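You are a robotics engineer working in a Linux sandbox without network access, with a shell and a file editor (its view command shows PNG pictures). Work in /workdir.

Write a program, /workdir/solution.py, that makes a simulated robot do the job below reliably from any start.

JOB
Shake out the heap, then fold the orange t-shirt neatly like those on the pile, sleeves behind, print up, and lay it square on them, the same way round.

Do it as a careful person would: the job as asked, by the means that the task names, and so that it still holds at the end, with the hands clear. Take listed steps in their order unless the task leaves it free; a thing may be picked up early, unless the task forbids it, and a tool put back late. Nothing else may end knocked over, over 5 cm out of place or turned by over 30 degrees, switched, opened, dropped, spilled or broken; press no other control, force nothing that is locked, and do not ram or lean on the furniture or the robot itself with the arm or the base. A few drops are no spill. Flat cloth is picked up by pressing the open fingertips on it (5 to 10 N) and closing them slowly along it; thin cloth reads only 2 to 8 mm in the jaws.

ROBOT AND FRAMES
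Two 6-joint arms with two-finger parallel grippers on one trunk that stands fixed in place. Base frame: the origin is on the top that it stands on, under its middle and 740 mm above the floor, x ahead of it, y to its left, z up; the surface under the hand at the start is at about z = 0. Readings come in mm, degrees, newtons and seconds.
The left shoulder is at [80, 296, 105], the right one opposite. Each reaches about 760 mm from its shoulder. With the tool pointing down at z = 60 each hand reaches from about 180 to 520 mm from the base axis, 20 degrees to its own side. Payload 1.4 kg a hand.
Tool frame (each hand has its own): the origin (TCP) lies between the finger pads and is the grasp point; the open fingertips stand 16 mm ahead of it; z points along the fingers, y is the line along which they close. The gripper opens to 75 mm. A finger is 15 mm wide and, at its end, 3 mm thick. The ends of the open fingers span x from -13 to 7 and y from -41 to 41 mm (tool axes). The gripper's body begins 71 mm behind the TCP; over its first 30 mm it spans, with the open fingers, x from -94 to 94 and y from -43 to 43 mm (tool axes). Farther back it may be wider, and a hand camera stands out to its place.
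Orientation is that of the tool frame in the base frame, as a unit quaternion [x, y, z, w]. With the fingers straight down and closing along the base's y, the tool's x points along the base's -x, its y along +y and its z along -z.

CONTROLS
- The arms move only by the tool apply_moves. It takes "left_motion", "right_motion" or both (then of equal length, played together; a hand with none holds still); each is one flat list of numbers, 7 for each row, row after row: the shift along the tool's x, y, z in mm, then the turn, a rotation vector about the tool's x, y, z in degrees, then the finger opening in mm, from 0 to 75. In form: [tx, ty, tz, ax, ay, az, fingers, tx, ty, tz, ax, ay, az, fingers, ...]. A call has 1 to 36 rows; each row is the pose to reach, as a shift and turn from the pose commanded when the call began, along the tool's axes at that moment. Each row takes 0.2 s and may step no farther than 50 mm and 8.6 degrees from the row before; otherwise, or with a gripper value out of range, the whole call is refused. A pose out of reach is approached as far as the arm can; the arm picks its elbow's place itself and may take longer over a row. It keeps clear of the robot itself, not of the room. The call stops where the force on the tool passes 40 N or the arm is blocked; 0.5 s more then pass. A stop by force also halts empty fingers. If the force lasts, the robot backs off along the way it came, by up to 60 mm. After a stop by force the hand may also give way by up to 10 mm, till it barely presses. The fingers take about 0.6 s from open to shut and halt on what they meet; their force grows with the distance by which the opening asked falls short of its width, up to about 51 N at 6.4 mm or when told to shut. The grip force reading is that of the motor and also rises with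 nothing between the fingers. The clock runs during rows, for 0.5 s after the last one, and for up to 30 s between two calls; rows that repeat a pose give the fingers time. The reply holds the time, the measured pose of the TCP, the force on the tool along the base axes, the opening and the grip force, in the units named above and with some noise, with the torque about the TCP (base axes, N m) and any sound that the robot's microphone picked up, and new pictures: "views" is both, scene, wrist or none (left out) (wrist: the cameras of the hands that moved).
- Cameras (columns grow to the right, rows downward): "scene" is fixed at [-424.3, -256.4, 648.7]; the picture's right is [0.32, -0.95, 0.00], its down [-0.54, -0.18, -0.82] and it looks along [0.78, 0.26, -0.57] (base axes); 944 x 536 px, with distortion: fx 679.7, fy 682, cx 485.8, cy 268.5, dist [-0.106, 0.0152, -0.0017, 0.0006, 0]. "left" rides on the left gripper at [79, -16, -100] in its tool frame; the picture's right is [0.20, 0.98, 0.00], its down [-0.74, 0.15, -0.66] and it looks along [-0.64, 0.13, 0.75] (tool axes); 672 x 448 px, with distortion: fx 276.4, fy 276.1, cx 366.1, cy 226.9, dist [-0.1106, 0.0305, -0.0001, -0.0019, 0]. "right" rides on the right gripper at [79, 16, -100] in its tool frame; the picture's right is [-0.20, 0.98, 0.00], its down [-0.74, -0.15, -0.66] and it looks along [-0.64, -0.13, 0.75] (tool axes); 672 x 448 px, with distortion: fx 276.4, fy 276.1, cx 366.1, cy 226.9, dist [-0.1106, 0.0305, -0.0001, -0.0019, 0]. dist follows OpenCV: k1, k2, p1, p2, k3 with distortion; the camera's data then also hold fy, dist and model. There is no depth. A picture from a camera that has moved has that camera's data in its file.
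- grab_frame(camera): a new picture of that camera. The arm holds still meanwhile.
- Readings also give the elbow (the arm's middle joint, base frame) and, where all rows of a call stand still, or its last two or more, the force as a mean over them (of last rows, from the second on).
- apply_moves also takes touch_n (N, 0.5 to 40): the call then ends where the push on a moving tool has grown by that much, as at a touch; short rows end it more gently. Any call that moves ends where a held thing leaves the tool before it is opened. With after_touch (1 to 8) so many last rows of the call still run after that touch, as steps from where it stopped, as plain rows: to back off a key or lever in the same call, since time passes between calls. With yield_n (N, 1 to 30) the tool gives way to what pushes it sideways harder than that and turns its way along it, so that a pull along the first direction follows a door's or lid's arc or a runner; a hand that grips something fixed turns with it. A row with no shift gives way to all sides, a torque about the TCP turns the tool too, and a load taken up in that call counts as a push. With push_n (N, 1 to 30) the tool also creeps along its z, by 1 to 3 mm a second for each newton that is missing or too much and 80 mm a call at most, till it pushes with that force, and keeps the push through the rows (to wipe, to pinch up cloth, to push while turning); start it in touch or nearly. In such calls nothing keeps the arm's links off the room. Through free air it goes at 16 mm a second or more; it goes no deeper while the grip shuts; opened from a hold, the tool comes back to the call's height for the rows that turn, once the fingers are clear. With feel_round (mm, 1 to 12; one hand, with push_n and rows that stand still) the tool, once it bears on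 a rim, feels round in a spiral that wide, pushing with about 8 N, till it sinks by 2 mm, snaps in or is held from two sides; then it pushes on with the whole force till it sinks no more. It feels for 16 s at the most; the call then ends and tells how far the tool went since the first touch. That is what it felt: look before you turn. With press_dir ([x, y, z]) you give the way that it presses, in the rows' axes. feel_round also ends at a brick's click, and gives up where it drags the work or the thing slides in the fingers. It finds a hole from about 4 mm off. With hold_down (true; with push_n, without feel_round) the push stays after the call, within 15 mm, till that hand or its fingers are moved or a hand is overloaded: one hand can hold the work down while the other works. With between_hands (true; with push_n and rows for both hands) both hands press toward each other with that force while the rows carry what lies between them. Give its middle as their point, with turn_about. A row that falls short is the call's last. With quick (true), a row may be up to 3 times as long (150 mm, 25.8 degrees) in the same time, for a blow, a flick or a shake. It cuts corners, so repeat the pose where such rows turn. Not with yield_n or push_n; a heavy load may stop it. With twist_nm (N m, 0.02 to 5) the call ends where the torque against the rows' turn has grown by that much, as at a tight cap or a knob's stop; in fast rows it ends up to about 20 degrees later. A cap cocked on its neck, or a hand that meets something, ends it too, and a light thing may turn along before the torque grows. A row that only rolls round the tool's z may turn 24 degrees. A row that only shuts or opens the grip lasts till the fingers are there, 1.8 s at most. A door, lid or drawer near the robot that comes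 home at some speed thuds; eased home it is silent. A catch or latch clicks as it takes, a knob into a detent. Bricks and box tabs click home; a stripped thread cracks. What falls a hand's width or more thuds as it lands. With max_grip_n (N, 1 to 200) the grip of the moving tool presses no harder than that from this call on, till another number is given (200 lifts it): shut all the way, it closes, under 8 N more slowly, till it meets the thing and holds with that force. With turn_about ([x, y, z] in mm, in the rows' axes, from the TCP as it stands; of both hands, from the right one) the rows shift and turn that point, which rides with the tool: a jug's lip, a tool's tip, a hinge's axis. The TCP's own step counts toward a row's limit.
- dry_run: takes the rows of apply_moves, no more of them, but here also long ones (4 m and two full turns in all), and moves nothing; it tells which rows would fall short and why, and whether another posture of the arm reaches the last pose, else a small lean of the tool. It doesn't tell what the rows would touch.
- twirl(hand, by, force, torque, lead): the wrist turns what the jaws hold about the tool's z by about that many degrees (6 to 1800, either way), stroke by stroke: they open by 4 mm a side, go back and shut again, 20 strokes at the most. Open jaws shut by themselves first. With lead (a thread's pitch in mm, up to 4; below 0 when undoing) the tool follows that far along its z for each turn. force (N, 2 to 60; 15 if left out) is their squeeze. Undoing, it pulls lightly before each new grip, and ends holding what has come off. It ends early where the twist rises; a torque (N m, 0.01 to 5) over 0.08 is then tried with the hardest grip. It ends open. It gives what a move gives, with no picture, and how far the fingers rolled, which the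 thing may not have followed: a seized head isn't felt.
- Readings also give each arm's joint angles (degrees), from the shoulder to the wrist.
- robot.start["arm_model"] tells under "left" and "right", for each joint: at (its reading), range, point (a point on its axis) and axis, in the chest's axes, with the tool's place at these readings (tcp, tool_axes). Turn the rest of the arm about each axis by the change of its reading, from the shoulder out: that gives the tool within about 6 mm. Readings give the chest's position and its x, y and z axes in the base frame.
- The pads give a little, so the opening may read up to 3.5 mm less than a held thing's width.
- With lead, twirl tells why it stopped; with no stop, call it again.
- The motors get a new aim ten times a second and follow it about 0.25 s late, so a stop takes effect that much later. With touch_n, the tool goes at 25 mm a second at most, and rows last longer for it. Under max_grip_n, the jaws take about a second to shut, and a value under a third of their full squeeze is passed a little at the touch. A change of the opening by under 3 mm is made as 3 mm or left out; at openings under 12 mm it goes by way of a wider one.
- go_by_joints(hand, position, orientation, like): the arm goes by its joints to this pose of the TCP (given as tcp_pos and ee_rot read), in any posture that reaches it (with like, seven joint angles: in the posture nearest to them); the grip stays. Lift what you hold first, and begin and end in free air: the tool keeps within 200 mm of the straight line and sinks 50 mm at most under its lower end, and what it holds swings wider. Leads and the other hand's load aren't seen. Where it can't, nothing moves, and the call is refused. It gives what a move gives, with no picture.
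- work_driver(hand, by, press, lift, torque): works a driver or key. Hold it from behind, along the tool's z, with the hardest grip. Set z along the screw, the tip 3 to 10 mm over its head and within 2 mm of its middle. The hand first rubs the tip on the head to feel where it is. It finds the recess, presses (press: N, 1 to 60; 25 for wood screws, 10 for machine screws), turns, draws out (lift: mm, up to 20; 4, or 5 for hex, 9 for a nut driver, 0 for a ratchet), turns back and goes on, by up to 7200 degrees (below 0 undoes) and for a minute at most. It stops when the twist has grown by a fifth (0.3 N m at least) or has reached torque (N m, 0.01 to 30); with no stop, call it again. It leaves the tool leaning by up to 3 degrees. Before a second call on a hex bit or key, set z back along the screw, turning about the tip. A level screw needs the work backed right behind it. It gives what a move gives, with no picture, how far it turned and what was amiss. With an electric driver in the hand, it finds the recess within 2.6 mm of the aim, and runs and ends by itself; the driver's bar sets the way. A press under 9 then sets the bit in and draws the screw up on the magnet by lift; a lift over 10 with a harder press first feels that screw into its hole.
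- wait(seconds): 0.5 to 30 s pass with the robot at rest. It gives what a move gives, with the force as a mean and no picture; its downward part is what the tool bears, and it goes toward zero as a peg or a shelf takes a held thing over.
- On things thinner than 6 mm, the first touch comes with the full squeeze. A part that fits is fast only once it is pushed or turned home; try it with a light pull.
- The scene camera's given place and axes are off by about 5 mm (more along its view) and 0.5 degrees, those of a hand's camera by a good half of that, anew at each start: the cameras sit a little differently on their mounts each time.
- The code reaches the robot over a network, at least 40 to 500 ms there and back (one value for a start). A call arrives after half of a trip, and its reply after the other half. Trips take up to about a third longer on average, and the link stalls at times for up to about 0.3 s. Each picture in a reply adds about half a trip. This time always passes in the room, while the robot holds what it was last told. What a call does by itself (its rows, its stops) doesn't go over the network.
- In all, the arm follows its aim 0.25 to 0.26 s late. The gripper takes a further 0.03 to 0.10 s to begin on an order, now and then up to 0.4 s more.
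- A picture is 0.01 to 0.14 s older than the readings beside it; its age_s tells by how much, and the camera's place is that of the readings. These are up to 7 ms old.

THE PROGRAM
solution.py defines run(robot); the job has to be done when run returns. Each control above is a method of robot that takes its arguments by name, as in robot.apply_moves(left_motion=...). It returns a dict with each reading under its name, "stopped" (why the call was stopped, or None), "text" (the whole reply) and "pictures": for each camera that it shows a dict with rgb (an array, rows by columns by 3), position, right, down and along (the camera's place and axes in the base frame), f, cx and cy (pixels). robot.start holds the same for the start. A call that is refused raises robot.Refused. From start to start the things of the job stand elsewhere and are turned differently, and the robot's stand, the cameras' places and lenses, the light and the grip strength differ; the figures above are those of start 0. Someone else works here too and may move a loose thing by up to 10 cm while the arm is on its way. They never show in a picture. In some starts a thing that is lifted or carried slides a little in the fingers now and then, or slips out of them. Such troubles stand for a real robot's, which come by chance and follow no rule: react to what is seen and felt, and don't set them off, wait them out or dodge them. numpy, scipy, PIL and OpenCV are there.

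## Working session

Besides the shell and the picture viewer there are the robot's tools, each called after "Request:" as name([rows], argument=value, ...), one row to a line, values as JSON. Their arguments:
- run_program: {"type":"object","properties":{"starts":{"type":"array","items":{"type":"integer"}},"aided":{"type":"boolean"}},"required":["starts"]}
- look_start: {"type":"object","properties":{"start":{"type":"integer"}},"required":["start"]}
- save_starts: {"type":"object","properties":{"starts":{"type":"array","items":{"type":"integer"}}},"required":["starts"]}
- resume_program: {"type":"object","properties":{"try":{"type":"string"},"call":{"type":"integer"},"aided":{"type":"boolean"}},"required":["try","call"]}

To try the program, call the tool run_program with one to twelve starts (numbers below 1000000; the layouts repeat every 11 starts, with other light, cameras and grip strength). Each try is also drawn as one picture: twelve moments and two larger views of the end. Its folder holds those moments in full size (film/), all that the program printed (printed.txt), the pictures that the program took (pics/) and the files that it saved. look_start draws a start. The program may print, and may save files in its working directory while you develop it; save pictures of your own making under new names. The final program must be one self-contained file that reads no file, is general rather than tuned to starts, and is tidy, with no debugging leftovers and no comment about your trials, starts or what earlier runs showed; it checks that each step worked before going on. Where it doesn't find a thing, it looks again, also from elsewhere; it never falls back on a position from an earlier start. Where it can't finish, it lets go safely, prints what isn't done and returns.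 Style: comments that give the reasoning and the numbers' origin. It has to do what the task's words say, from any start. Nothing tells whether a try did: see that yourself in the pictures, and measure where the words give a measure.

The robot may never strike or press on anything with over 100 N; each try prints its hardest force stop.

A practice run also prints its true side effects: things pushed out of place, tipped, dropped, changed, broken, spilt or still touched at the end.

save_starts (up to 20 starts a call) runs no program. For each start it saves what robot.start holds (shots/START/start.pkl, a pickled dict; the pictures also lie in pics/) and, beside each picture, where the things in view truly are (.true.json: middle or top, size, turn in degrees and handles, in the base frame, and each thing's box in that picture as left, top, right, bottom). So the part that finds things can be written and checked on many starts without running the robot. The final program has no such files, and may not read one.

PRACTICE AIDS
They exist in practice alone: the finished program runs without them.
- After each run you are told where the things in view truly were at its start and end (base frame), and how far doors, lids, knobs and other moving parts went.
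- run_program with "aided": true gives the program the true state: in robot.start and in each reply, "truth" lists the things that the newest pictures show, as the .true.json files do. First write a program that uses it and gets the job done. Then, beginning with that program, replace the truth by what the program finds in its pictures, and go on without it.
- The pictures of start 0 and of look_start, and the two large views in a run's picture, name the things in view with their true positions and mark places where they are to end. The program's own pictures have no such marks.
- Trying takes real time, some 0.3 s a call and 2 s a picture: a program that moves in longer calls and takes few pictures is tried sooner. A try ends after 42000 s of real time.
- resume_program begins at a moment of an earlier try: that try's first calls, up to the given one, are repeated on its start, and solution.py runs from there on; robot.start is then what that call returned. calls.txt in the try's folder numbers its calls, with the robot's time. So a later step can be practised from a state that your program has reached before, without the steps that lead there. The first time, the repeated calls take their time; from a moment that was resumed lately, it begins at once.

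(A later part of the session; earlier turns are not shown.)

View /workdir/runs/018_start1/film.png

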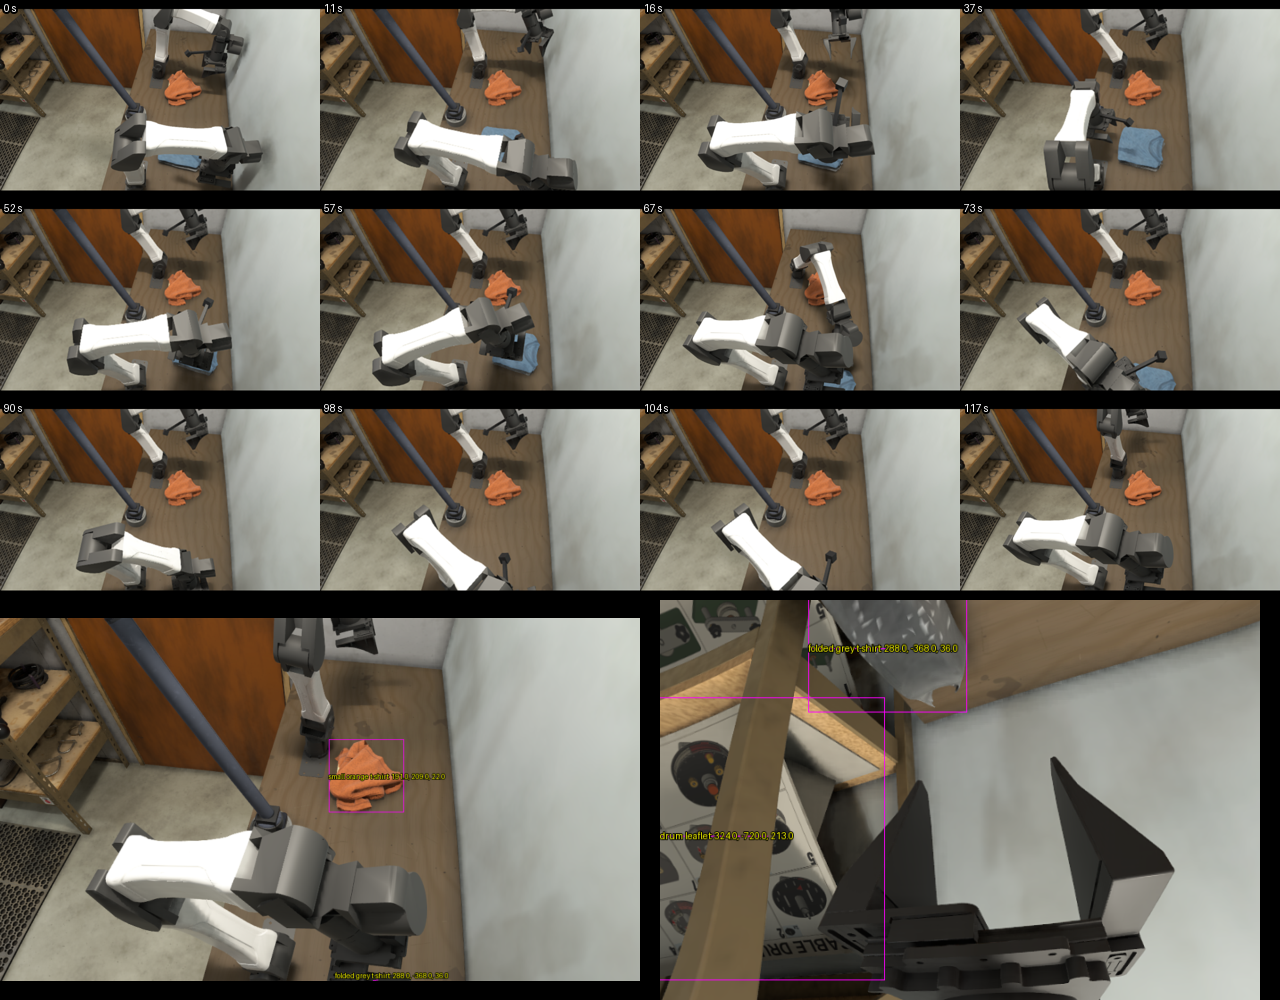

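```bash
cd /workdir; ls; wc -l src/*.py dev/*.py; cat src/a_motion.py
```

```text
__pycache__
dev
pics
runs
shots
solution.py
src
start0
tmp
   313 src/a_motion.py
   211 src/b_vision.py
   169 src/c_look.py
   242 src/d_hands.py
   212 src/e_spread.py
   143 src/f_pile.py
    22 dev/base.py
    29 dev/common.py
    16 dev/e1.py
   135 dev/e10.py
   136 dev/e11.py
    12 dev/e12.py
    36 dev/e2.py
    43 dev/e3.py
    32 dev/e4.py
    19 dev/e5.py
    65 dev/e6.py
    27 dev/e7.py
   121 dev/e8.py
   147 dev/e9.py
    63 dev/harness.py
    98 dev/lib0.py
    22 dev/lib1.py
     1 dev/none.py
  2314 total
import itertools

import cv2
import numpy as np
from scipy import ndimage
from scipy.spatial.transform import Rotation

HANDS = ("left", "right")
OTHER = {"left": "right", "right": "left"}
SIDE = {"left": 1.0, "right": -1.0}          # sign of the arm's y
JOINTS = [0, 1, 3, 4, 5, 6]                  # the third of the seven readings is a dummy
TIP = np.array([-3.0, 0.0, 16.0])            # middle of the fingertips' ends, tool frame
OPEN = 75.0
ROW_MM, ROW_DEG = 48.0, 8.3                  # just inside a row's limits of 50 mm and 8.6 degrees


class Trouble(Exception):
    """A step did not work; the message says what was seen or felt."""


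class Missed(Trouble):
    """A pinch took no cloth, and everything lies as it did."""


# ---------------------------------------------------------------- geometry

def unit(v):
    v = np.asarray(v, float)
    return v / (np.linalg.norm(v, axis=-1, keepdims=True) + 1e-12)


def heading(v):
    return float(np.degrees(np.arctan2(v[1], v[0])))


def direction(degrees):
    return np.array([np.cos(np.radians(degrees)), np.sin(np.radians(degrees))])


def wrap(degrees):
    return (degrees + 180.0) % 360.0 - 180.0


def turn(rotvec_degrees):
    return Rotation.from_rotvec(np.radians(rotvec_degrees)).as_matrix()


def turn_between(a, b):
    """Rotation vector (degrees, in a's axes) that takes orientation a to b."""
    return np.degrees(Rotation.from_matrix(a.T @ b).as_rotvec())


def tool(yaw, lean=0.0):
    """Fingers down, closing square to the heading `yaw` and leaning to point that way."""
    return turn([0, 0, yaw]) @ turn([0, 180.0 - lean, 0])


def xyz(xy, z):
    return np.array([xy[0], xy[1], z], float)


# ---------------------------------------------------------------- one arm

class Room:
    """The bounds of the free space over the table, and the robot's fixed parts as balls."""

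    def __init__(self):
        self.far, self.left, self.right = 435.0, 440.0, -420.0      # cautious, until measured
        mast = [[0, 0, 30, 55], [0, 0, 90, 40], [-25, 0, 170, 30], [-50, 0, 250, 30]]
        # Shoulders and foot plates, with the 30 mm that the robot itself keeps from them.
        bases = [[60, side * y, z, r] for side in (1, -1) for y, z, r in ((300, 97, 78), (228, 0, 72), (372, 0, 72))]
        self.fixed = np.array(mast + bases, float)
        self.caution = 0.0              # more clearance, for a move that is tried again


class Arm:
    """Kinematics of one arm, both as the motors read it and as it truly stands."""

    # Balls that cover the hand, tool frame: x, y, z, radius (from the gripper's stated spans).
    HAND = np.array([[-45, 0, -160, 38], [-45, 0, -115, 40], [-70, 32, -72, 24], [-70, -32, -72, 24],
                     [-15, 25, -62, 26], [-15, -25, -62, 26], [30, 0, -110, 16], [85, 0, -105, 16],
                     [-3, 22, -14, 20], [-3, -22, -14, 20]], float)

    def __init__(self, name, start, room):
        model, chest = start["arm_model"][name], np.array(start["chest position"])
        self.name, self.room = name, room
        self.zero = np.array(model["at"])[JOINTS]
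        self.limits = np.array(model["range"])[JOINTS] + [2.0, -2.0]
        self.limits[2, 0] = 25.0            # the arm is straight at 12 degrees, and rows can't be followed near there
        axes = unit(np.array(model["axis"])[JOINTS])
        self.cross = np.cross(np.eye(3), axes[:, None])
        self.axes, self.points = axes, np.array(model["point"])[JOINTS] + chest
        self.base = self.points[0, :2]
        self.tcp = np.array(model["tcp"]) + chest
        self.axes0 = Rotation.from_matrix(np.array(model["tool_axes"]).T).as_matrix()
        _, shoulder, elbow, wrist, motor, _ = self.points
        ahead = axes[4] * np.sign((motor - wrist) @ axes[4])
        hump = 55 * unit(np.cross(wrist - elbow, axes[2]))     # the forearm starts off the elbow's axis
        balls = [(1, shoulder + f * (elbow - shoulder), 40) for f in (0.25, 0.5, 0.75, 1.0)]
        balls += [(2, elbow + f * (wrist - elbow) + (1 - f) * hump, 40) for f in (0, 0.25, 0.5, 0.75, 1)]
        balls += [(3, motor + 25 * ahead, 42)]
        balls += [(5, self.tcp + self.axes0 @ b[:3], b[3]) for b in self.HAND]
        self.link, self.centres, self.radii = (np.array(v) for v in zip(*balls))
        # What the calibration finds: joint offsets, a shift, and how the camera sits on its mount.
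        self.offset, self.shift = np.zeros(6), np.zeros(3)
        self.mount_turn, self.mount_shift = np.zeros(3), np.zeros(3)
        lens = start["pictures"][name]
        place, axes_now = np.array(start[name + "_tcp_pos"]), Rotation.from_quat(start[name + "_ee_rot"]).as_matrix()
        self.lens_at = axes_now.T @ (lens["position"] - place)
        self.lens_axes = axes_now.T @ np.stack([lens["right"], lens["down"], lens["along"]], 1)
        self.q, self.grip = self.zero.copy(), OPEN         # as commanded
        self.commanded = (place, axes_now)

    def links(self, q):
        """Each link's turn and shift away from the start posture, for rows of joint readings."""
        angle = np.radians(np.atleast_2d(q) - self.zero)[..., None, None]
        own = np.eye(3) + np.sin(angle) * self.cross + (1 - np.cos(angle)) * (self.cross @ self.cross)
        slip = self.points - (own @ self.points[..., None])[..., 0]
        turns, shifts = [own[:, 0]], [slip[:, 0]]
        for i in range(1, 6):
            shifts.append(shifts[-1] + (turns[-1] @ slip[:, i, :, None])[..., 0])
            turns.append(turns[-1] @ own[:, i])
        return np.stack(turns, 1), np.stack(shifts, 1)

    def read_pose(self, q, shift=0.0):
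        """TCP, tool axes and the balls' centres, where the robot believes them to be."""
        turns, shifts = self.links(q)
        shifts = shifts + shift
        balls = (turns[:, self.link] @ self.centres[..., None])[..., 0] + shifts[:, self.link]
        return turns[:, 5] @ self.tcp + shifts[:, 5], turns[:, 5] @ self.axes0, balls

    def true_pose(self, q):
        return self.read_pose(q + self.offset, self.shift)

    def tip(self, q=None):
        tcp, axes, _ = self.true_pose(self.q if q is None else q)
        return tcp[0] + axes[0] @ TIP

    def orientation(self, q=None):
        return self.true_pose(self.q if q is None else q)[1][0]

    def lens(self, tcp, axes):
        return tcp + axes @ (self.lens_at + self.mount_shift), axes @ turn(self.mount_turn) @ self.lens_axes

    def balls(self, q=None):
        return np.c_[self.true_pose(self.q if q is None else q)[2][0], self.radii]

    def crowding(self, q, balls, read, others):
        """By how many mm (or degrees) each clearance is missed.

        The room meets the true `balls`; the robot guards itself by those it has `read`, and `others`."""
        room, r, n = self.room, self.radii, len(balls)
        hand, hand_r = read[:, -len(self.HAND):], self.HAND[:, 3]
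        # The elbow swings out behind the table, where the walls have door frames and ledges: more room there.
        aside = r + np.where(self.link < 3, 45, 15) + 0.6 * np.maximum(-80 - balls[..., 0], 0)
        gaps = [room.far - 12 - r - balls[..., 0], room.left - aside - balls[..., 1],
                balls[..., 1] - aside - room.right, (balls[..., 2] - r - 4)[:, :-2],
                2 * (q - self.limits[:, 0]), 2 * (self.limits[:, 1] - q)]
        # The margins are those at which dry_run stops objecting, plus a few millimetres.
        for mine, mine_r, theirs, their_r, margin in (
                (read[:, 4:], r[4:], others, r, 31),
                (hand, hand_r, room.fixed[None, :, :3], room.fixed[:, 3], 14),
                (hand, hand_r, read[:, :4], r[:4], 22)):
            apart = np.linalg.norm(mine[:, :, None] - theirs[:, None], axis=-1)
            gaps.append((apart - mine_r[:, None] - their_r - margin - room.caution).min(2).reshape(n, -1))
        return np.maximum(-np.hstack(gaps), 0)


def reach(tip, axes, firm=(0.6, 0.2, 0.4), exact=3.0):
    """Task: the fingertips at `tip`. The orientation gives way, most easily about the closing line."""
    def task(tcp, now):
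        return np.hstack([exact * (tcp + now @ TIP - tip), turn_between(axes, now) * firm])
    return task


# ---------------------------------------------------------------- both arms

class Mover:
    """Plans paths in joint space and plays them as rows."""

    def __init__(self, robot):
        self.robot, self.reply, self.room = robot, robot.start, Room()
        self.arms = {h: Arm(h, robot.start, self.room) for h in HANDS}
        self.adrift = set(HANDS)
        self.anchor()

    def joints(self, h):
        return np.array(self.reply[h + "_joint angles"])[JOINTS]

    def take_reading(self, h):
        self.arms[h].q = self.joints(h)
        self.arms[h].commanded = (np.array(self.reply[h + "_tcp_pos"]), Rotation.from_quat(self.reply[h + "_ee_rot"]).as_matrix())

    def anchor(self):
        """Rows count from the commanded pose, which can't be read: where it is in doubt, command the present one."""
        for h in sorted(self.adrift):
            self.take_reading(h)
            try:
                self.reply = self.robot.go_by_joints(hand=h, position=list(self.reply[h + "_tcp_pos"]),
                                                     orientation=list(self.reply[h + "_ee_rot"]),
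                                                     like=list(self.reply[h + "_joint angles"]))
                self.adrift.remove(h)
            except self.robot.Refused:
                pass            # the measured pose is then the best guess, good to some millimetres

    def solve(self, tasks, near, steps=40):
        """Postures near `near` that best meet each hand's task(tcp, axes) = 0 and keep their clearances.

        A hand without a task stays as it is. Returns the postures and the cost that remains."""
        hands, n = list(tasks), 6 * len(tasks)
        probe = np.vstack([np.zeros(n), 0.02 * np.eye(n)])
        still = {h: self.arms[h].read_pose(near[h])[2] for h in HANDS if h not in tasks}
        q, best, damping = np.concatenate([near[h] for h in hands]), None, 0.02
        for _ in range(steps):
            tried = dict(zip(hands, np.split(q + probe, len(hands), 1)))
            poses = {h: self.arms[h].true_pose(tried[h]) for h in hands}
            read = {**still, **{h: self.arms[h].read_pose(tried[h])[2] for h in hands}}
            miss = np.hstack([tasks[h](*poses[h][:2]) for h in hands]
                             + [3 * self.arms[h].crowding(tried[h], poses[h][2], read[h], read[OTHER[h]]) for h in hands])
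            cost = miss[0] @ miss[0]
            if best is None or cost < best[1]:
                settled = best is not None and best[1] - cost < 1e-3 * cost + 0.01
                best, damping = (q, cost, miss), damping / 3
                if settled:
                    break
            else:
                damping = 6 * damping + 0.05
            slope = (best[2][1:] - best[2][0]) / 0.02
            step = np.linalg.solve(slope @ slope.T + damping * np.eye(n), -slope @ best[2][0])
            q = best[0] + step * min(1.0, 25.0 / (np.abs(step).max() + 1e-9))
        return {**near, **dict(zip(hands, np.split(best[0], len(hands))))}, best[1]

    def postures(self, aims, near):
        """Postures for {hand: (tip, axes)}."""
        return self.solve({h: reach(*aim) for h, aim in aims.items()}, near)[0]

    def stretch_of(self, h, a, b):
        """The share of one row's limit that the step between two postures takes."""
        tcp, axes, _ = self.arms[h].read_pose(np.array([a, b]))
        return max(np.linalg.norm(tcp[1] - tcp[0]) / ROW_MM, np.linalg.norm(turn_between(*axes)) / ROW_DEG)

    def leg(self, a, b, hands, straight, pace, rows):
        """Postures, one a row, from a to b; the fingertips go straight, or as the joints take them."""
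        def blend(f):
            return {h: a[h] + f * (b[h] - a[h]) for h in HANDS}

        quarters = [blend(f) for f in np.linspace(0, 1, 5)]
        length = max(sum(self.stretch_of(h, u[h], v[h]) for u, v in zip(quarters, quarters[1:])) for h in hands)
        n = max(rows, int(np.ceil(1.05 * length / pace)))
        path = [a]
        for k in range(1, n):
            f, guide, tasks = k / n, blend(k / n), {}
            for h in hands:
                arm = self.arms[h]
                tip = (1 - f) * arm.tip(a[h]) + f * arm.tip(b[h]) if straight else arm.tip(guide[h])
                tasks[h] = reach(tip, arm.orientation(guide[h]), (0.5, 0.5, 0.5), 3.0 if straight else 0.3)
            path.append(self.solve(tasks, {h: path[-1][h] + (b[h] - a[h]) / n for h in HANDS}, 8)[0])
        return path[1:] + [b]

    def move(self, *steps, pace=1.0, **options):
        """Plays steps in one go. A step holds for each moving hand (tip, axes) or a joint posture.

        It may also hold "grip" (one opening, or one a hand), "rows" (at least so many) and "pace"
        (share of the greatest speed). Returns None, or why the robot stopped short."""
        hands = [h for h in HANDS if any(h in s or h in np.atleast_1d(s.get("hold", ())) for s in steps)]
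        q = {h: self.arms[h].q for h in HANDS}
        grip = {h: self.arms[h].grip for h in HANDS}
        limit = 3.0 if options.get("quick") else 1.0
        rows = []
        for step in steps:
            aims = {h: step[h] for h in hands if isinstance(step.get(h), tuple)}
            given = {h: np.asarray(step[h], float) for h in hands if h in step and h not in aims}
            goal = self.postures(aims, {**q, **given}) if aims else {**q, **given}
            path = self.leg(q, goal, hands, step.get("straight", not given), limit * step.get("pace", pace),
                            step.get("rows", 1))
            want = step.get("grip", {})
            want = {**grip, **(want if isinstance(want, dict) else dict.fromkeys(hands, want))}
            for k, there in enumerate(path, 1):
                parts = next(n for n in itertools.count(1) if all(
                    self.stretch_of(h, *pair) < limit for h in hands
                    for pair in itertools.pairwise(np.linspace(q[h], there[h], n + 1))))
                for part in range(1, parts + 1):
                    f = (k - 1 + part / parts) / len(path)
                    rows.append({h: (q[h] + part / parts * (there[h] - q[h]), grip[h] + f * (want[h] - grip[h]))
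                                 for h in hands})
                q = there
            grip = want
        for first in range(0, len(rows), 36):
            why = self.play(rows[first:first + 36], options)
            if why:
                return why
        return None

    def play(self, rows, options):
        motions, poses = {}, {}
        for h in rows[0]:
            place, axes = self.arms[h].commanded
            poses[h] = self.arms[h].read_pose(np.array([row[h][0] for row in rows]))
            table = np.c_[(poses[h][0] - place) @ axes, turn_between(axes, poses[h][1]), [row[h][1] for row in rows]]
            motions[h + "_motion"] = table.ravel().tolist()
        self.reply = self.robot.apply_moves(**motions, **options)
        why = self.reply["stopped"] or ("out of reach" if "out of reach" in self.reply["text"] else None)
        for h in rows[0]:
            arm = self.arms[h]
            arm.q, arm.grip = rows[-1][h]
            arm.commanded = (poses[h][0][-1], poses[h][1][-1])
            if why:
                # The command was cut off near where the hand stands; the next anchor makes that exact.
                self.take_reading(h)
                self.adrift.add(h)
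                if arm.grip > 0 or self.reply[h + "_opening"] > 15:
                    arm.grip = float(np.clip(self.reply[h + "_opening"], 0, OPEN))
        return why
```

```bash
cd /workdir; cat src/b_vision.py src/c_look.py
```

```text
# ---------------------------------------------------------------- pictures

class Picture:
    """A picture with its lens and the camera's best known place."""

    def __init__(self, data, hand=None, q=None):
        self.rgb, self.hand, self.q = data["rgb"], hand, q
        self.matrix = np.array([[data["f"], 0, data["cx"]], [0, data.get("fy", data["f"]), data["cy"]], [0, 0, 1.0]])
        self.dist = np.array(data.get("dist", np.zeros(5)), float)
        self.place = np.array(data["position"], float)
        self.axes = np.stack([data["right"], data["down"], data["along"]], 1).astype(float)
        self.free, self.wood = None, None

    def project(self, points):
        d = (np.asarray(points, float) - self.place) @ self.axes
        x, y = (d[..., i] / np.maximum(d[..., 2], 1.0) for i in (0, 1))
        k1, k2, p1, p2, k3 = self.dist
        r2 = x * x + y * y
        k = 1 + r2 * (k1 + r2 * (k2 + r2 * k3))
        uv = np.stack([x * k + 2 * p1 * x * y + p2 * (r2 + 2 * x * x), y * k + p1 * (r2 + 2 * y * y) + 2 * p2 * x * y], -1)
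        uv = uv * self.matrix.diagonal()[:2] + self.matrix[:2, 2]
        return np.where(((d[..., 2] > 1) & (r2 < 3.5))[..., None], uv, -1000.0).astype(np.float32)

    def sample(self, image, points, outside=0):
        uv = self.project(points)
        return cv2.remap(image, uv[..., 0], uv[..., 1], cv2.INTER_LINEAR, borderValue=(outside,) * 4)

    def logs(self):
        return np.log(cv2.GaussianBlur(self.rgb.astype(np.float32), (0, 0), 0.7) + 4)


class Grid:
    """A map of part of the table: rows run against x and columns against y."""

    def __init__(self, x, y, cell):
        self.cell, self.corner = cell, np.array([x[1], y[1]], float)
        self.xy = np.stack(np.meshgrid(np.arange(x[1], x[0], -cell), np.arange(y[1], y[0], -cell), indexing="ij"), -1)

    def at(self, z):
        return np.dstack([self.xy, np.full(self.xy.shape[:2], float(z))])

    def to_xy(self, row_col):
        return self.corner - self.cell * np.asarray(row_col, float)

    def to_cell(self, xy):
        return (self.corner - np.asarray(xy, float)) / self.cell

    def read(self, image, xy):
        cells = self.to_cell(xy)
        return ndimage.map_coordinates(np.asarray(image, np.float32), [cells[..., 0], cells[..., 1]], order=1, mode="nearest")


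def blur(image, sigma, weight=None):
    if weight is None:
        return cv2.GaussianBlur(np.asarray(image, np.float32), (0, 0), sigma)
    return blur(image * weight, sigma) / (blur(weight, sigma) + 1e-4)


def disc(radius):
    return cv2.getStructuringElement(cv2.MORPH_ELLIPSE, (2 * int(radius) + 1,) * 2)


def morph(mask, operation, radius):
    return cv2.morphologyEx(mask.astype(np.uint8), operation, disc(radius)) > 0


def chroma(logs):
    """log(R/G) and log(G/B): shade drops out, and a colour cast only shifts them."""
    return logs[..., :2] - logs[..., 1:]


# The open gripper as the left hand's camera sees it, in focal lengths from the picture's centre.
# The right camera sees its mirror image.
OWN_GRIPPER = np.array([[-0.28, -0.21], [-0.88, 0.27], [-0.70, 0.58], [-0.52, 0.85], [0.52, 0.85], [0.77, 0.54],
                        [0.50, 0.11], [0.28, -0.11], [0.22, 0.41], [0.05, 0.41], [0.0, 0.48], [-0.42, 0.47]])


def unhidden(picture, balls):
    """Which pixels are not covered by the camera's own gripper or by the given balls."""
    free = np.ones(picture.rgb.shape[:2], np.uint8)
    if picture.hand:
        outline = OWN_GRIPPER * [SIDE[picture.hand], 1] * picture.matrix[0, 0] + picture.matrix[:2, 2]
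        cv2.fillPoly(free, [outline.astype(np.int32)], 0)
        free = cv2.erode(free, disc(8))
    for ball in balls:
        sight = unit(ball[:3] - picture.place)
        across = unit(np.cross(sight, [0.3, 0.2, 1.0]))
        ring = np.array([direction(a) for a in range(0, 360, 30)]) @ [across, np.cross(sight, across)]
        uv = picture.project(ball[:3] + 1.1 * ball[3] * ring)
        if (uv[:, 0] > -999).sum() > 2:
            cv2.fillConvexPoly(free, cv2.convexHull(uv[uv[:, 0] > -999].astype(np.int32)), 0)
    free[:2], free[-2:], free[:, :2], free[:, -2:] = 0, 0, 0, 0
    return cv2.erode(free, disc(4))


def wood_colour(pictures):
    """The chroma of the bare table in one camera's pictures: the commonest one where the table should be."""
    points = Grid((100, 420), (-420, 420), 5.0).at(0)
    colours = np.vstack([p.sample(chroma(p.logs()), points)[(p.sample(p.free, points) > 0) & (p.sample(p.rgb[..., 0], points) < 250)]
                         for p in pictures])
    counts, a, b = np.histogram2d(*colours.T, bins=75, range=[[-0.4, 1.1]] * 2)
    i, j = np.unravel_index(blur(counts, 1.2).argmax(), counts.shape)
    return np.array([a[i], b[j]], np.float32) + 0.01


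def bare_wood(picture, grid):
    """Log brightness of the table from above, and where bare wood is seen."""
    points = grid.at(0)
    logs = picture.sample(picture.logs(), points)
    off = np.abs(blur(chroma(logs), 1.5) - picture.wood)
    bare = (picture.sample(picture.free, points) > 0) & (off[..., 0] < 0.08) & (off[..., 1] < 0.11)
    return logs.mean(-1), bare & (logs[..., 0] < np.log(252))


# ---------------------------------------------------------------- calibration

def grain(picture, grid):
    """The wood's grain and marks from above, evened out in contrast so that shadows drop out."""
    shade, bare = bare_wood(picture, grid)
    steep = picture.place[2] / np.linalg.norm(grid.at(0) - picture.place, axis=-1) > 0.42
    bare = morph(morph(bare & steep, cv2.MORPH_CLOSE, 1), cv2.MORPH_ERODE, 2).astype(np.float32)
    detail = blur(shade, 1.0, bare) - blur(shade, 3.5, bare)
    return bare * detail / np.sqrt(blur(detail ** 2, 8, bare) + 1e-5), cv2.blur(bare, (49, 49))


def match_grain(first, second, grid, search, tolerance):
    """Pairs of table points that show the same patch of grain in two pictures."""
    (a, a_share), (b, b_share), half = first, second, 24
    b = cv2.copyMakeBorder(b, *[search] * 4, cv2.BORDER_CONSTANT)
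    pairs = []
    for i in range(half, a.shape[0] - half, half):
        for j in range(half, a.shape[1] - half, half):
            if a_share[i, j] < 0.7 or b_share[i, j] < 0.6:
                continue
            fit = cv2.matchTemplate(b[i - half:i + half + 1 + 2 * search, j - half:j + half + 1 + 2 * search],
                                    a[i - half:i + half + 1, j - half:j + half + 1], cv2.TM_CCORR_NORMED)
            _, top, _, (x, y) = cv2.minMaxLoc(fit)
            if top > 0.4 and 0 < x < 2 * search and 0 < y < 2 * search:
                dy, dx = ((q - p) / (2 * (2 * top - p - q) + 1e-9)
                          for p, q in ((fit[y - 1, x], fit[y + 1, x]), (fit[y, x - 1], fit[y, x + 1])))
                pairs.append(grid.to_xy([[i, j], [i + y + dy - search, j + x + dx - search]]))
    if len(pairs) < 6:
        return np.zeros((0, 2, 2))
    pairs = np.array(pairs)
    _, agree = cv2.estimateAffine2D(pairs[:, 0].copy(), pairs[:, 1].copy(), ransacReprojThreshold=tolerance)
    return pairs[agree.ravel() > 0] if agree is not None and agree.sum() >= 6 else pairs[:0]


def camera_slopes(arm, q):
    """How a hand camera's turn (degrees) and place (mm) follow the arm's 15 unknown errors."""
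    turns, shifts = arm.links(np.array([q, arm.zero]))
    axes = (turns @ arm.axes[..., None])[..., 0]
    points = (turns @ arm.points[..., None])[..., 0] + shifts
    tcp, tool_axes, _ = arm.read_pose(np.array([q, arm.zero]))
    # The errors are taken about the start posture, where the TCP is right to a few millimetres.
    home = np.radians(np.cross(axes[1], tcp[1] - points[1])).T
    swing = np.radians(np.cross(axes[0], arm.lens(tcp[0], tool_axes[0])[0] - points[0])).T
    none = np.zeros((3, 3))
    return np.block([[axes[0].T, none, tool_axes[0], none], [swing - home, np.eye(3), none, tool_axes[0]]]), home


def calibrate(pictures, arms):
    """Finds the arms' and cameras' errors that make all pictures agree about the table's grain.

    The hands stand 2 to 6 degrees from their readings, which is centimetres on the table. Nearly
    all of it acts as fixed offsets of the wrist's joints. Returns the number of matched patches."""
    n, grid = len(pictures), Grid((-50, 450), (-640, 640), 1.5)
    spread = np.r_[0.4, 0.4, 0.5, 2.0, 2.0, 2.5, [2.5] * 3, [0.3] * 3, [2.2] * 3]
    slopes, own = np.zeros((n, 6, 2, 15)), np.tile([0.5] * 3 + [6.0] * 3, (n, 1))      # scene camera, as stated
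    for i, p in enumerate(pictures):
        if p.hand:
            slopes[i, :, HANDS.index(p.hand)] = camera_slopes(arms[p.hand], p.q)[0]
            own[i] = [0.25] * 3 + [1.0] * 3            # play in the joints, different in each picture
    slopes, prior = slopes.reshape(6 * n, 30), np.tile(spread, 2) ** 2
    stiffness = np.linalg.inv(slopes * prior @ slopes.T + np.diag(own.ravel() ** 2))
    places, axes = np.array([p.place for p in pictures]), np.array([p.axes for p in pictures])
    errors, count = np.zeros((n, 6)), 0

    def on_table(errors, which, rays):
        origin, ray = (places + errors[:, 3:])[which], ((turn(errors[:, :3]) @ axes)[which] @ rays[..., None])[..., 0]
        return origin[:, :2] - ray[:, :2] * (origin[:, 2] / ray[:, 2])[:, None]

    for search, scale in ((30, 6.0), (8, 1.5)):          # coarse, then fine: cells to search, mm to tolerate
        grains = [grain(p, grid) for p in pictures]
        found = [(i, j, match_grain(grains[i], grains[j], grid, search, 2 * scale)) for i in range(n) for j in range(i)]
        which = np.concatenate([np.tile([i, j], (len(m), 1)) for i, j, m in found])
        spots, count = np.concatenate([m for _, _, m in found]), len(which)
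        if count == 0:
            break
        sight = np.dstack([spots, np.zeros((count, 2))]) - np.array([p.place for p in pictures])[which]
        rays = (sight[:, :, None] @ np.array([p.axes for p in pictures])[which])[:, :, 0]
        for _ in range(8):
            hits = [on_table(errors, which[:, s], rays[:, s]) for s in (0, 1)]
            miss, slope = hits[0] - hits[1], np.zeros((count, 2, n, 6))
            for k, nudge in enumerate(0.01 * np.eye(6)):
                for s, sign in ((0, 100), (1, -100)):
                    slope[np.arange(count), :, which[:, s], k] = sign * (on_table(errors + nudge, which[:, s], rays[:, s]) - hits[s])
            # Neighbouring patches overlap and err together, so each counts as if good to 3 mm only.
            weight = np.repeat(1 / (1 + (miss ** 2).sum(1) / scale ** 2) / 9, 2)
            slope = slope.reshape(2 * count, 6 * n)
            errors -= np.linalg.solve(slope.T * weight @ slope + stiffness,
                                      slope.T @ (weight * miss.ravel()) + stiffness @ errors.ravel()).reshape(n, 6)
        for p, place, frame, error in zip(pictures, places, axes, errors):
            p.place, p.axes = place + error[3:], turn(error[:3]) @ frame
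    for h, found in zip(HANDS, (prior * (slopes.T @ stiffness @ errors.ravel())).reshape(2, 15)):
        arm = arms[h]
        arm.shift = found[6:9] - camera_slopes(arm, arm.zero)[1] @ found[:6]
        arm.offset, arm.mount_turn, arm.mount_shift = found[:6], found[9:12], found[12:]
    return count


# ---------------------------------------------------------------- the shirt from above

TABLE = Grid((-40, 470), (-480, 480), 2.0)

# The shirt's top edge from shoulder to shoulder, measured on it lying flat: mm along and across.
YOKE = np.array([[np.interp(abs(b), [0, 30, 50, 58, 115], [-15, -11, 0, -8, -38]), b] for b in range(-105, 106, 7)])


def biggest(mask):
    labels, count = ndimage.label(mask)
    return labels == 1 + np.bincount(labels.ravel())[1:].argmax() if count else mask


def left_of(u):
    """The direction a quarter turn to the left."""
    return np.asarray(u)[..., ::-1] * [-1.0, 1.0]


def redness(picture, points):
    """About 0 on wood and 1 on the orange cloth; NaN where the picture can't tell."""
    logs = picture.sample(picture.logs(), points)
    tint = blur(chroma(logs), 0.7) - picture.wood
    # The cloth exceeds the wood by 0.35 in log(R/G) and 0.22 in log(G/B); clipped red leaves the second.
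    score = np.where(logs[..., 0] < np.log(246), tint[..., 0] / 0.35, np.maximum(tint[..., 0] / 0.35, tint[..., 1] / 0.22))
    grey = (tint.sum(-1) < -0.22) & ~morph(tint.sum(-1) < -0.6, cv2.MORPH_DILATE, 3)        # the robot, or a wall
    grey = morph(morph(grey, cv2.MORPH_OPEN, 2), cv2.MORPH_DILATE, 1)
    return np.where((picture.sample(picture.free, points) > 0) & ~grey, score, np.nan)


def blueness(picture, points):
    """Over 0.5 on the pile's top, which exceeds the wood by 0.75 in log(B/R); the robot and the walls reach 0.5."""
    logs = picture.sample(picture.logs(), points)
    excess = (picture.wood - blur(chroma(logs), 0.7)).sum(-1) + 0.15 * (logs[..., 2] > np.log(250))
    return np.where(picture.sample(picture.free, points) > 0, excess - 0.08, np.nan)


class Sight:
    """A shirt's outline, put together from several pictures, as if it all lay at the height z."""

    def __init__(self, pictures, room, z=3.0, grid=TABLE, colour=redness):
        self.grid, self.pictures, self.z = grid, pictures, z
        x, y = grid.xy[..., 0], grid.xy[..., 1]
        # Raised cloth hides table behind it, so a spot is cloth only if no camera sees wood there.
        score = np.fmin.reduce([colour(p, grid.at(z)) for p in pictures])
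        self.known = np.isfinite(score)
        nearest = ndimage.distance_transform_edt(~self.known, return_distances=False, return_indices=True)
        on_table = (x < room.far + 5) & (y < room.left + 15) & (y > room.right - 15)
        cloth = morph((score[tuple(nearest)] > 0.5) & on_table, cv2.MORPH_OPEN, 1)
        self.mask = ndimage.binary_fill_holes(biggest(morph(cloth, cv2.MORPH_CLOSE, 2)))
        self.area = self.mask.sum() * grid.cell ** 2
        if self.area < 4000:
            raise Trouble("the %s is not to be seen on the table" % ("orange shirt" if colour is redness else "pile"))
        self.centre = grid.xy[self.mask].mean(0)
        contour = max(cv2.findContours(self.mask.astype(np.uint8), cv2.RETR_EXTERNAL, cv2.CHAIN_APPROX_NONE)[0], key=len)
        self.outline = grid.to_xy(contour[:, 0, ::-1])
        self.unseen = self.outline[~self.known[contour[:, 0, 1], contour[:, 0, 0]]]
        self.depth = grid.cell * (ndimage.distance_transform_edt(self.mask) - ndimage.distance_transform_edt(~self.mask))

    def inward(self, point, radius=35.0):
        """The way into the cloth from a point on its outline."""
        near = self.mask & (np.linalg.norm(self.grid.xy - point, axis=-1) < radius)
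        return unit(self.grid.xy[near].mean(0) - point) if near.any() else unit(self.centre - point)

    def farthest(self, way):
        return self.outline[(self.outline @ way).argmax()]

    def fill(self, points):
        """The share of cloth within 30 mm: a half on a straight edge, a quarter at a square corner."""
        patch = disc(30 / self.grid.cell).astype(np.float32)
        return self.grid.read(cv2.filter2D(self.mask.astype(np.float32), -1, patch / patch.sum()), np.asarray(points))

    def corner(self, merit):
        """The point of the outline with the best merit (mm); a square corner gets 25 mm more than an edge."""
        return self.outline[(merit - 100 * self.fill(self.outline)).argmax()]

    def ends(self):
        """The two points of the outline that lie farthest apart, the one to the left first."""
        some = self.outline[::2]
        i, j = np.unravel_index(np.linalg.norm(some[:, None] - some, axis=-1).argmax(), (len(some),) * 2)
        return (some[i], some[j]) if some[i][1] > some[j][1] else (some[j], some[i])

    def border(self, start, way):
        """Where the cloth ends for good, going from this point in this direction."""
        ray = start + np.arange(0, 400.0)[:, None] * way
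        on = np.flatnonzero(self.grid.read(self.depth, ray) > 0)
        if not len(on):
            raise Trouble("the cloth is not where it should be")
        return ray[on[-1]]

    def misfit(self, points):
        """The mean distance of rows of points from the outline; no point counts for more than 12 mm."""
        return np.minimum(np.abs(self.grid.read(self.depth, points)), 12).mean(-1)

    def yoke(self, toward, shape=YOKE):
        """The middle between the collar's tips, the way that the collar points, and the misfit."""
        best = np.array([*self.farthest(toward), heading(toward)])
        for reach_mm, reach_deg in ((84, 20), (8, 4)):
            poses = best + np.array(list(itertools.product(*[np.linspace(-r, r, n) for r, n in (
                (reach_mm, 29), (reach_mm, 29), (reach_deg, 9))])))
            along = direction(poses[:, 2]).T[:, None]
            misfit = self.misfit(poses[:, None, :2] + shape[:, :1] * along + shape[:, 1:] * left_of(along))
            best = poses[misfit.argmin()]
        return best[:2], direction(best[2]), misfit.min()

    def hem(self, headings=range(0, 360, 2), widths=(235, 305)):
        """The best straight end with two square corners: its middle, outward way, width and misfit."""
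        best = (None, None, 0.0, 12.0)
        for u in direction(np.array(headings)).T:
            a, b = self.outline @ u, self.outline @ left_of(u)
            edge = np.median(a[a > a.max() - 16])
            flanks = b[(a < edge - 25) & (a > edge - 70)]
            if len(flanks) and widths[0] < np.ptp(flanks) < widths[1]:
                low, high = np.median(flanks[flanks < flanks.min() + 16]), np.median(flanks[flanks > flanks.max() - 16])
                shape = [(edge, t) for t in np.linspace(low + 20, high - 20, 14)]
                shape += [(edge - t, side) for t in (22, 36, 50, 64) for side in (low, high)]
                misfit = self.misfit(np.array(shape) @ [u, left_of(u)])
                if misfit < best[3]:
                    best = (edge * u + (low + high) / 2 * left_of(u), u, high - low, misfit)
        return best

    def emblem(self):
        """The middle and the area of the print, which is about three times as bright in blue as the cloth."""
        points, pale = self.grid.at(self.z), []
        for p in self.pictures:
            blue, seen = p.sample(p.logs()[..., 2], points), self.mask & (p.sample(p.free, points) > 0)
            if seen.sum() > 500:
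                pale.append(np.where(seen, blue - np.median(blue[seen]) > 0.62, np.nan))
        seen = np.isfinite(pale)
        share = np.nansum(pale, 0) / np.maximum(seen.sum(0), 1)
        blob = ndimage.binary_fill_holes(biggest(morph((share > 0.4) & (self.depth > 6), cv2.MORPH_OPEN, 2)))
        return (self.grid.xy[blob].mean(0) if blob.any() else None), blob.sum() * self.grid.cell ** 2


class Box:
    """The smallest rectangle round a folded shirt; `up` is that side's way which is nearest to the given one."""

    def __init__(self, sight, up=None):
        xy = sight.grid.xy[sight.mask]

        def bounds(u):
            return np.percentile(xy @ np.array([u, left_of(u)]).T, [1, 99], axis=0)

        ways = direction((0 if up is None else heading(up)) + np.arange(-45, 45, 1.0)).T
        self.up = min(ways, key=lambda u: np.prod(np.ptp(bounds(u), axis=0)))
        if up is None:
            # The shoulders slope, so the outline stays farthest from the corners at the collar's end.
            ways = direction(heading(self.up) + np.arange(0, 360, 90)).T
            self.up = min(ways, key=lambda u: sum(sight.grid.read(sight.depth, np.array(
                [[bounds(u)[1, 0], b] for b in bounds(u)[:, 1]]) @ [u, left_of(u)])))
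        low, high = bounds(self.up)
        self.centre, self.size = (low + high) / 2 @ [self.up, left_of(self.up)], (high - low) / 0.98 + 3
        self.fill = sight.area / np.prod(self.size)

    def corners(self):
        return self.centre + np.array([[-1, -1], [-1, 1], [1, 1], [1, -1]]) * self.size / 2 @ [self.up, left_of(self.up)]


def measure_room(pictures, room):
    """Sets the room's bounds where the bare wood ends."""
    grid = Grid((100, 560), (-820, 820), 4.0)
    wood = np.any([morph(bare_wood(p, grid)[1], cv2.MORPH_OPEN, 2) for p in pictures], 0)
    wood = biggest(morph(wood, cv2.MORPH_CLOSE, 2))
    x, y = (np.where(wood, grid.xy[..., i], np.nan) for i in (0, 1))
    columns, rows = wood.sum(0) > 20, wood.sum(1) > 60
    room.far = float(np.percentile(np.nanmax(x[:, columns], 0), 60))
    room.left = float(np.percentile(np.nanmax(y[rows], 1), 70))
    room.right = float(np.percentile(np.nanmin(y[rows], 1), 30))
```

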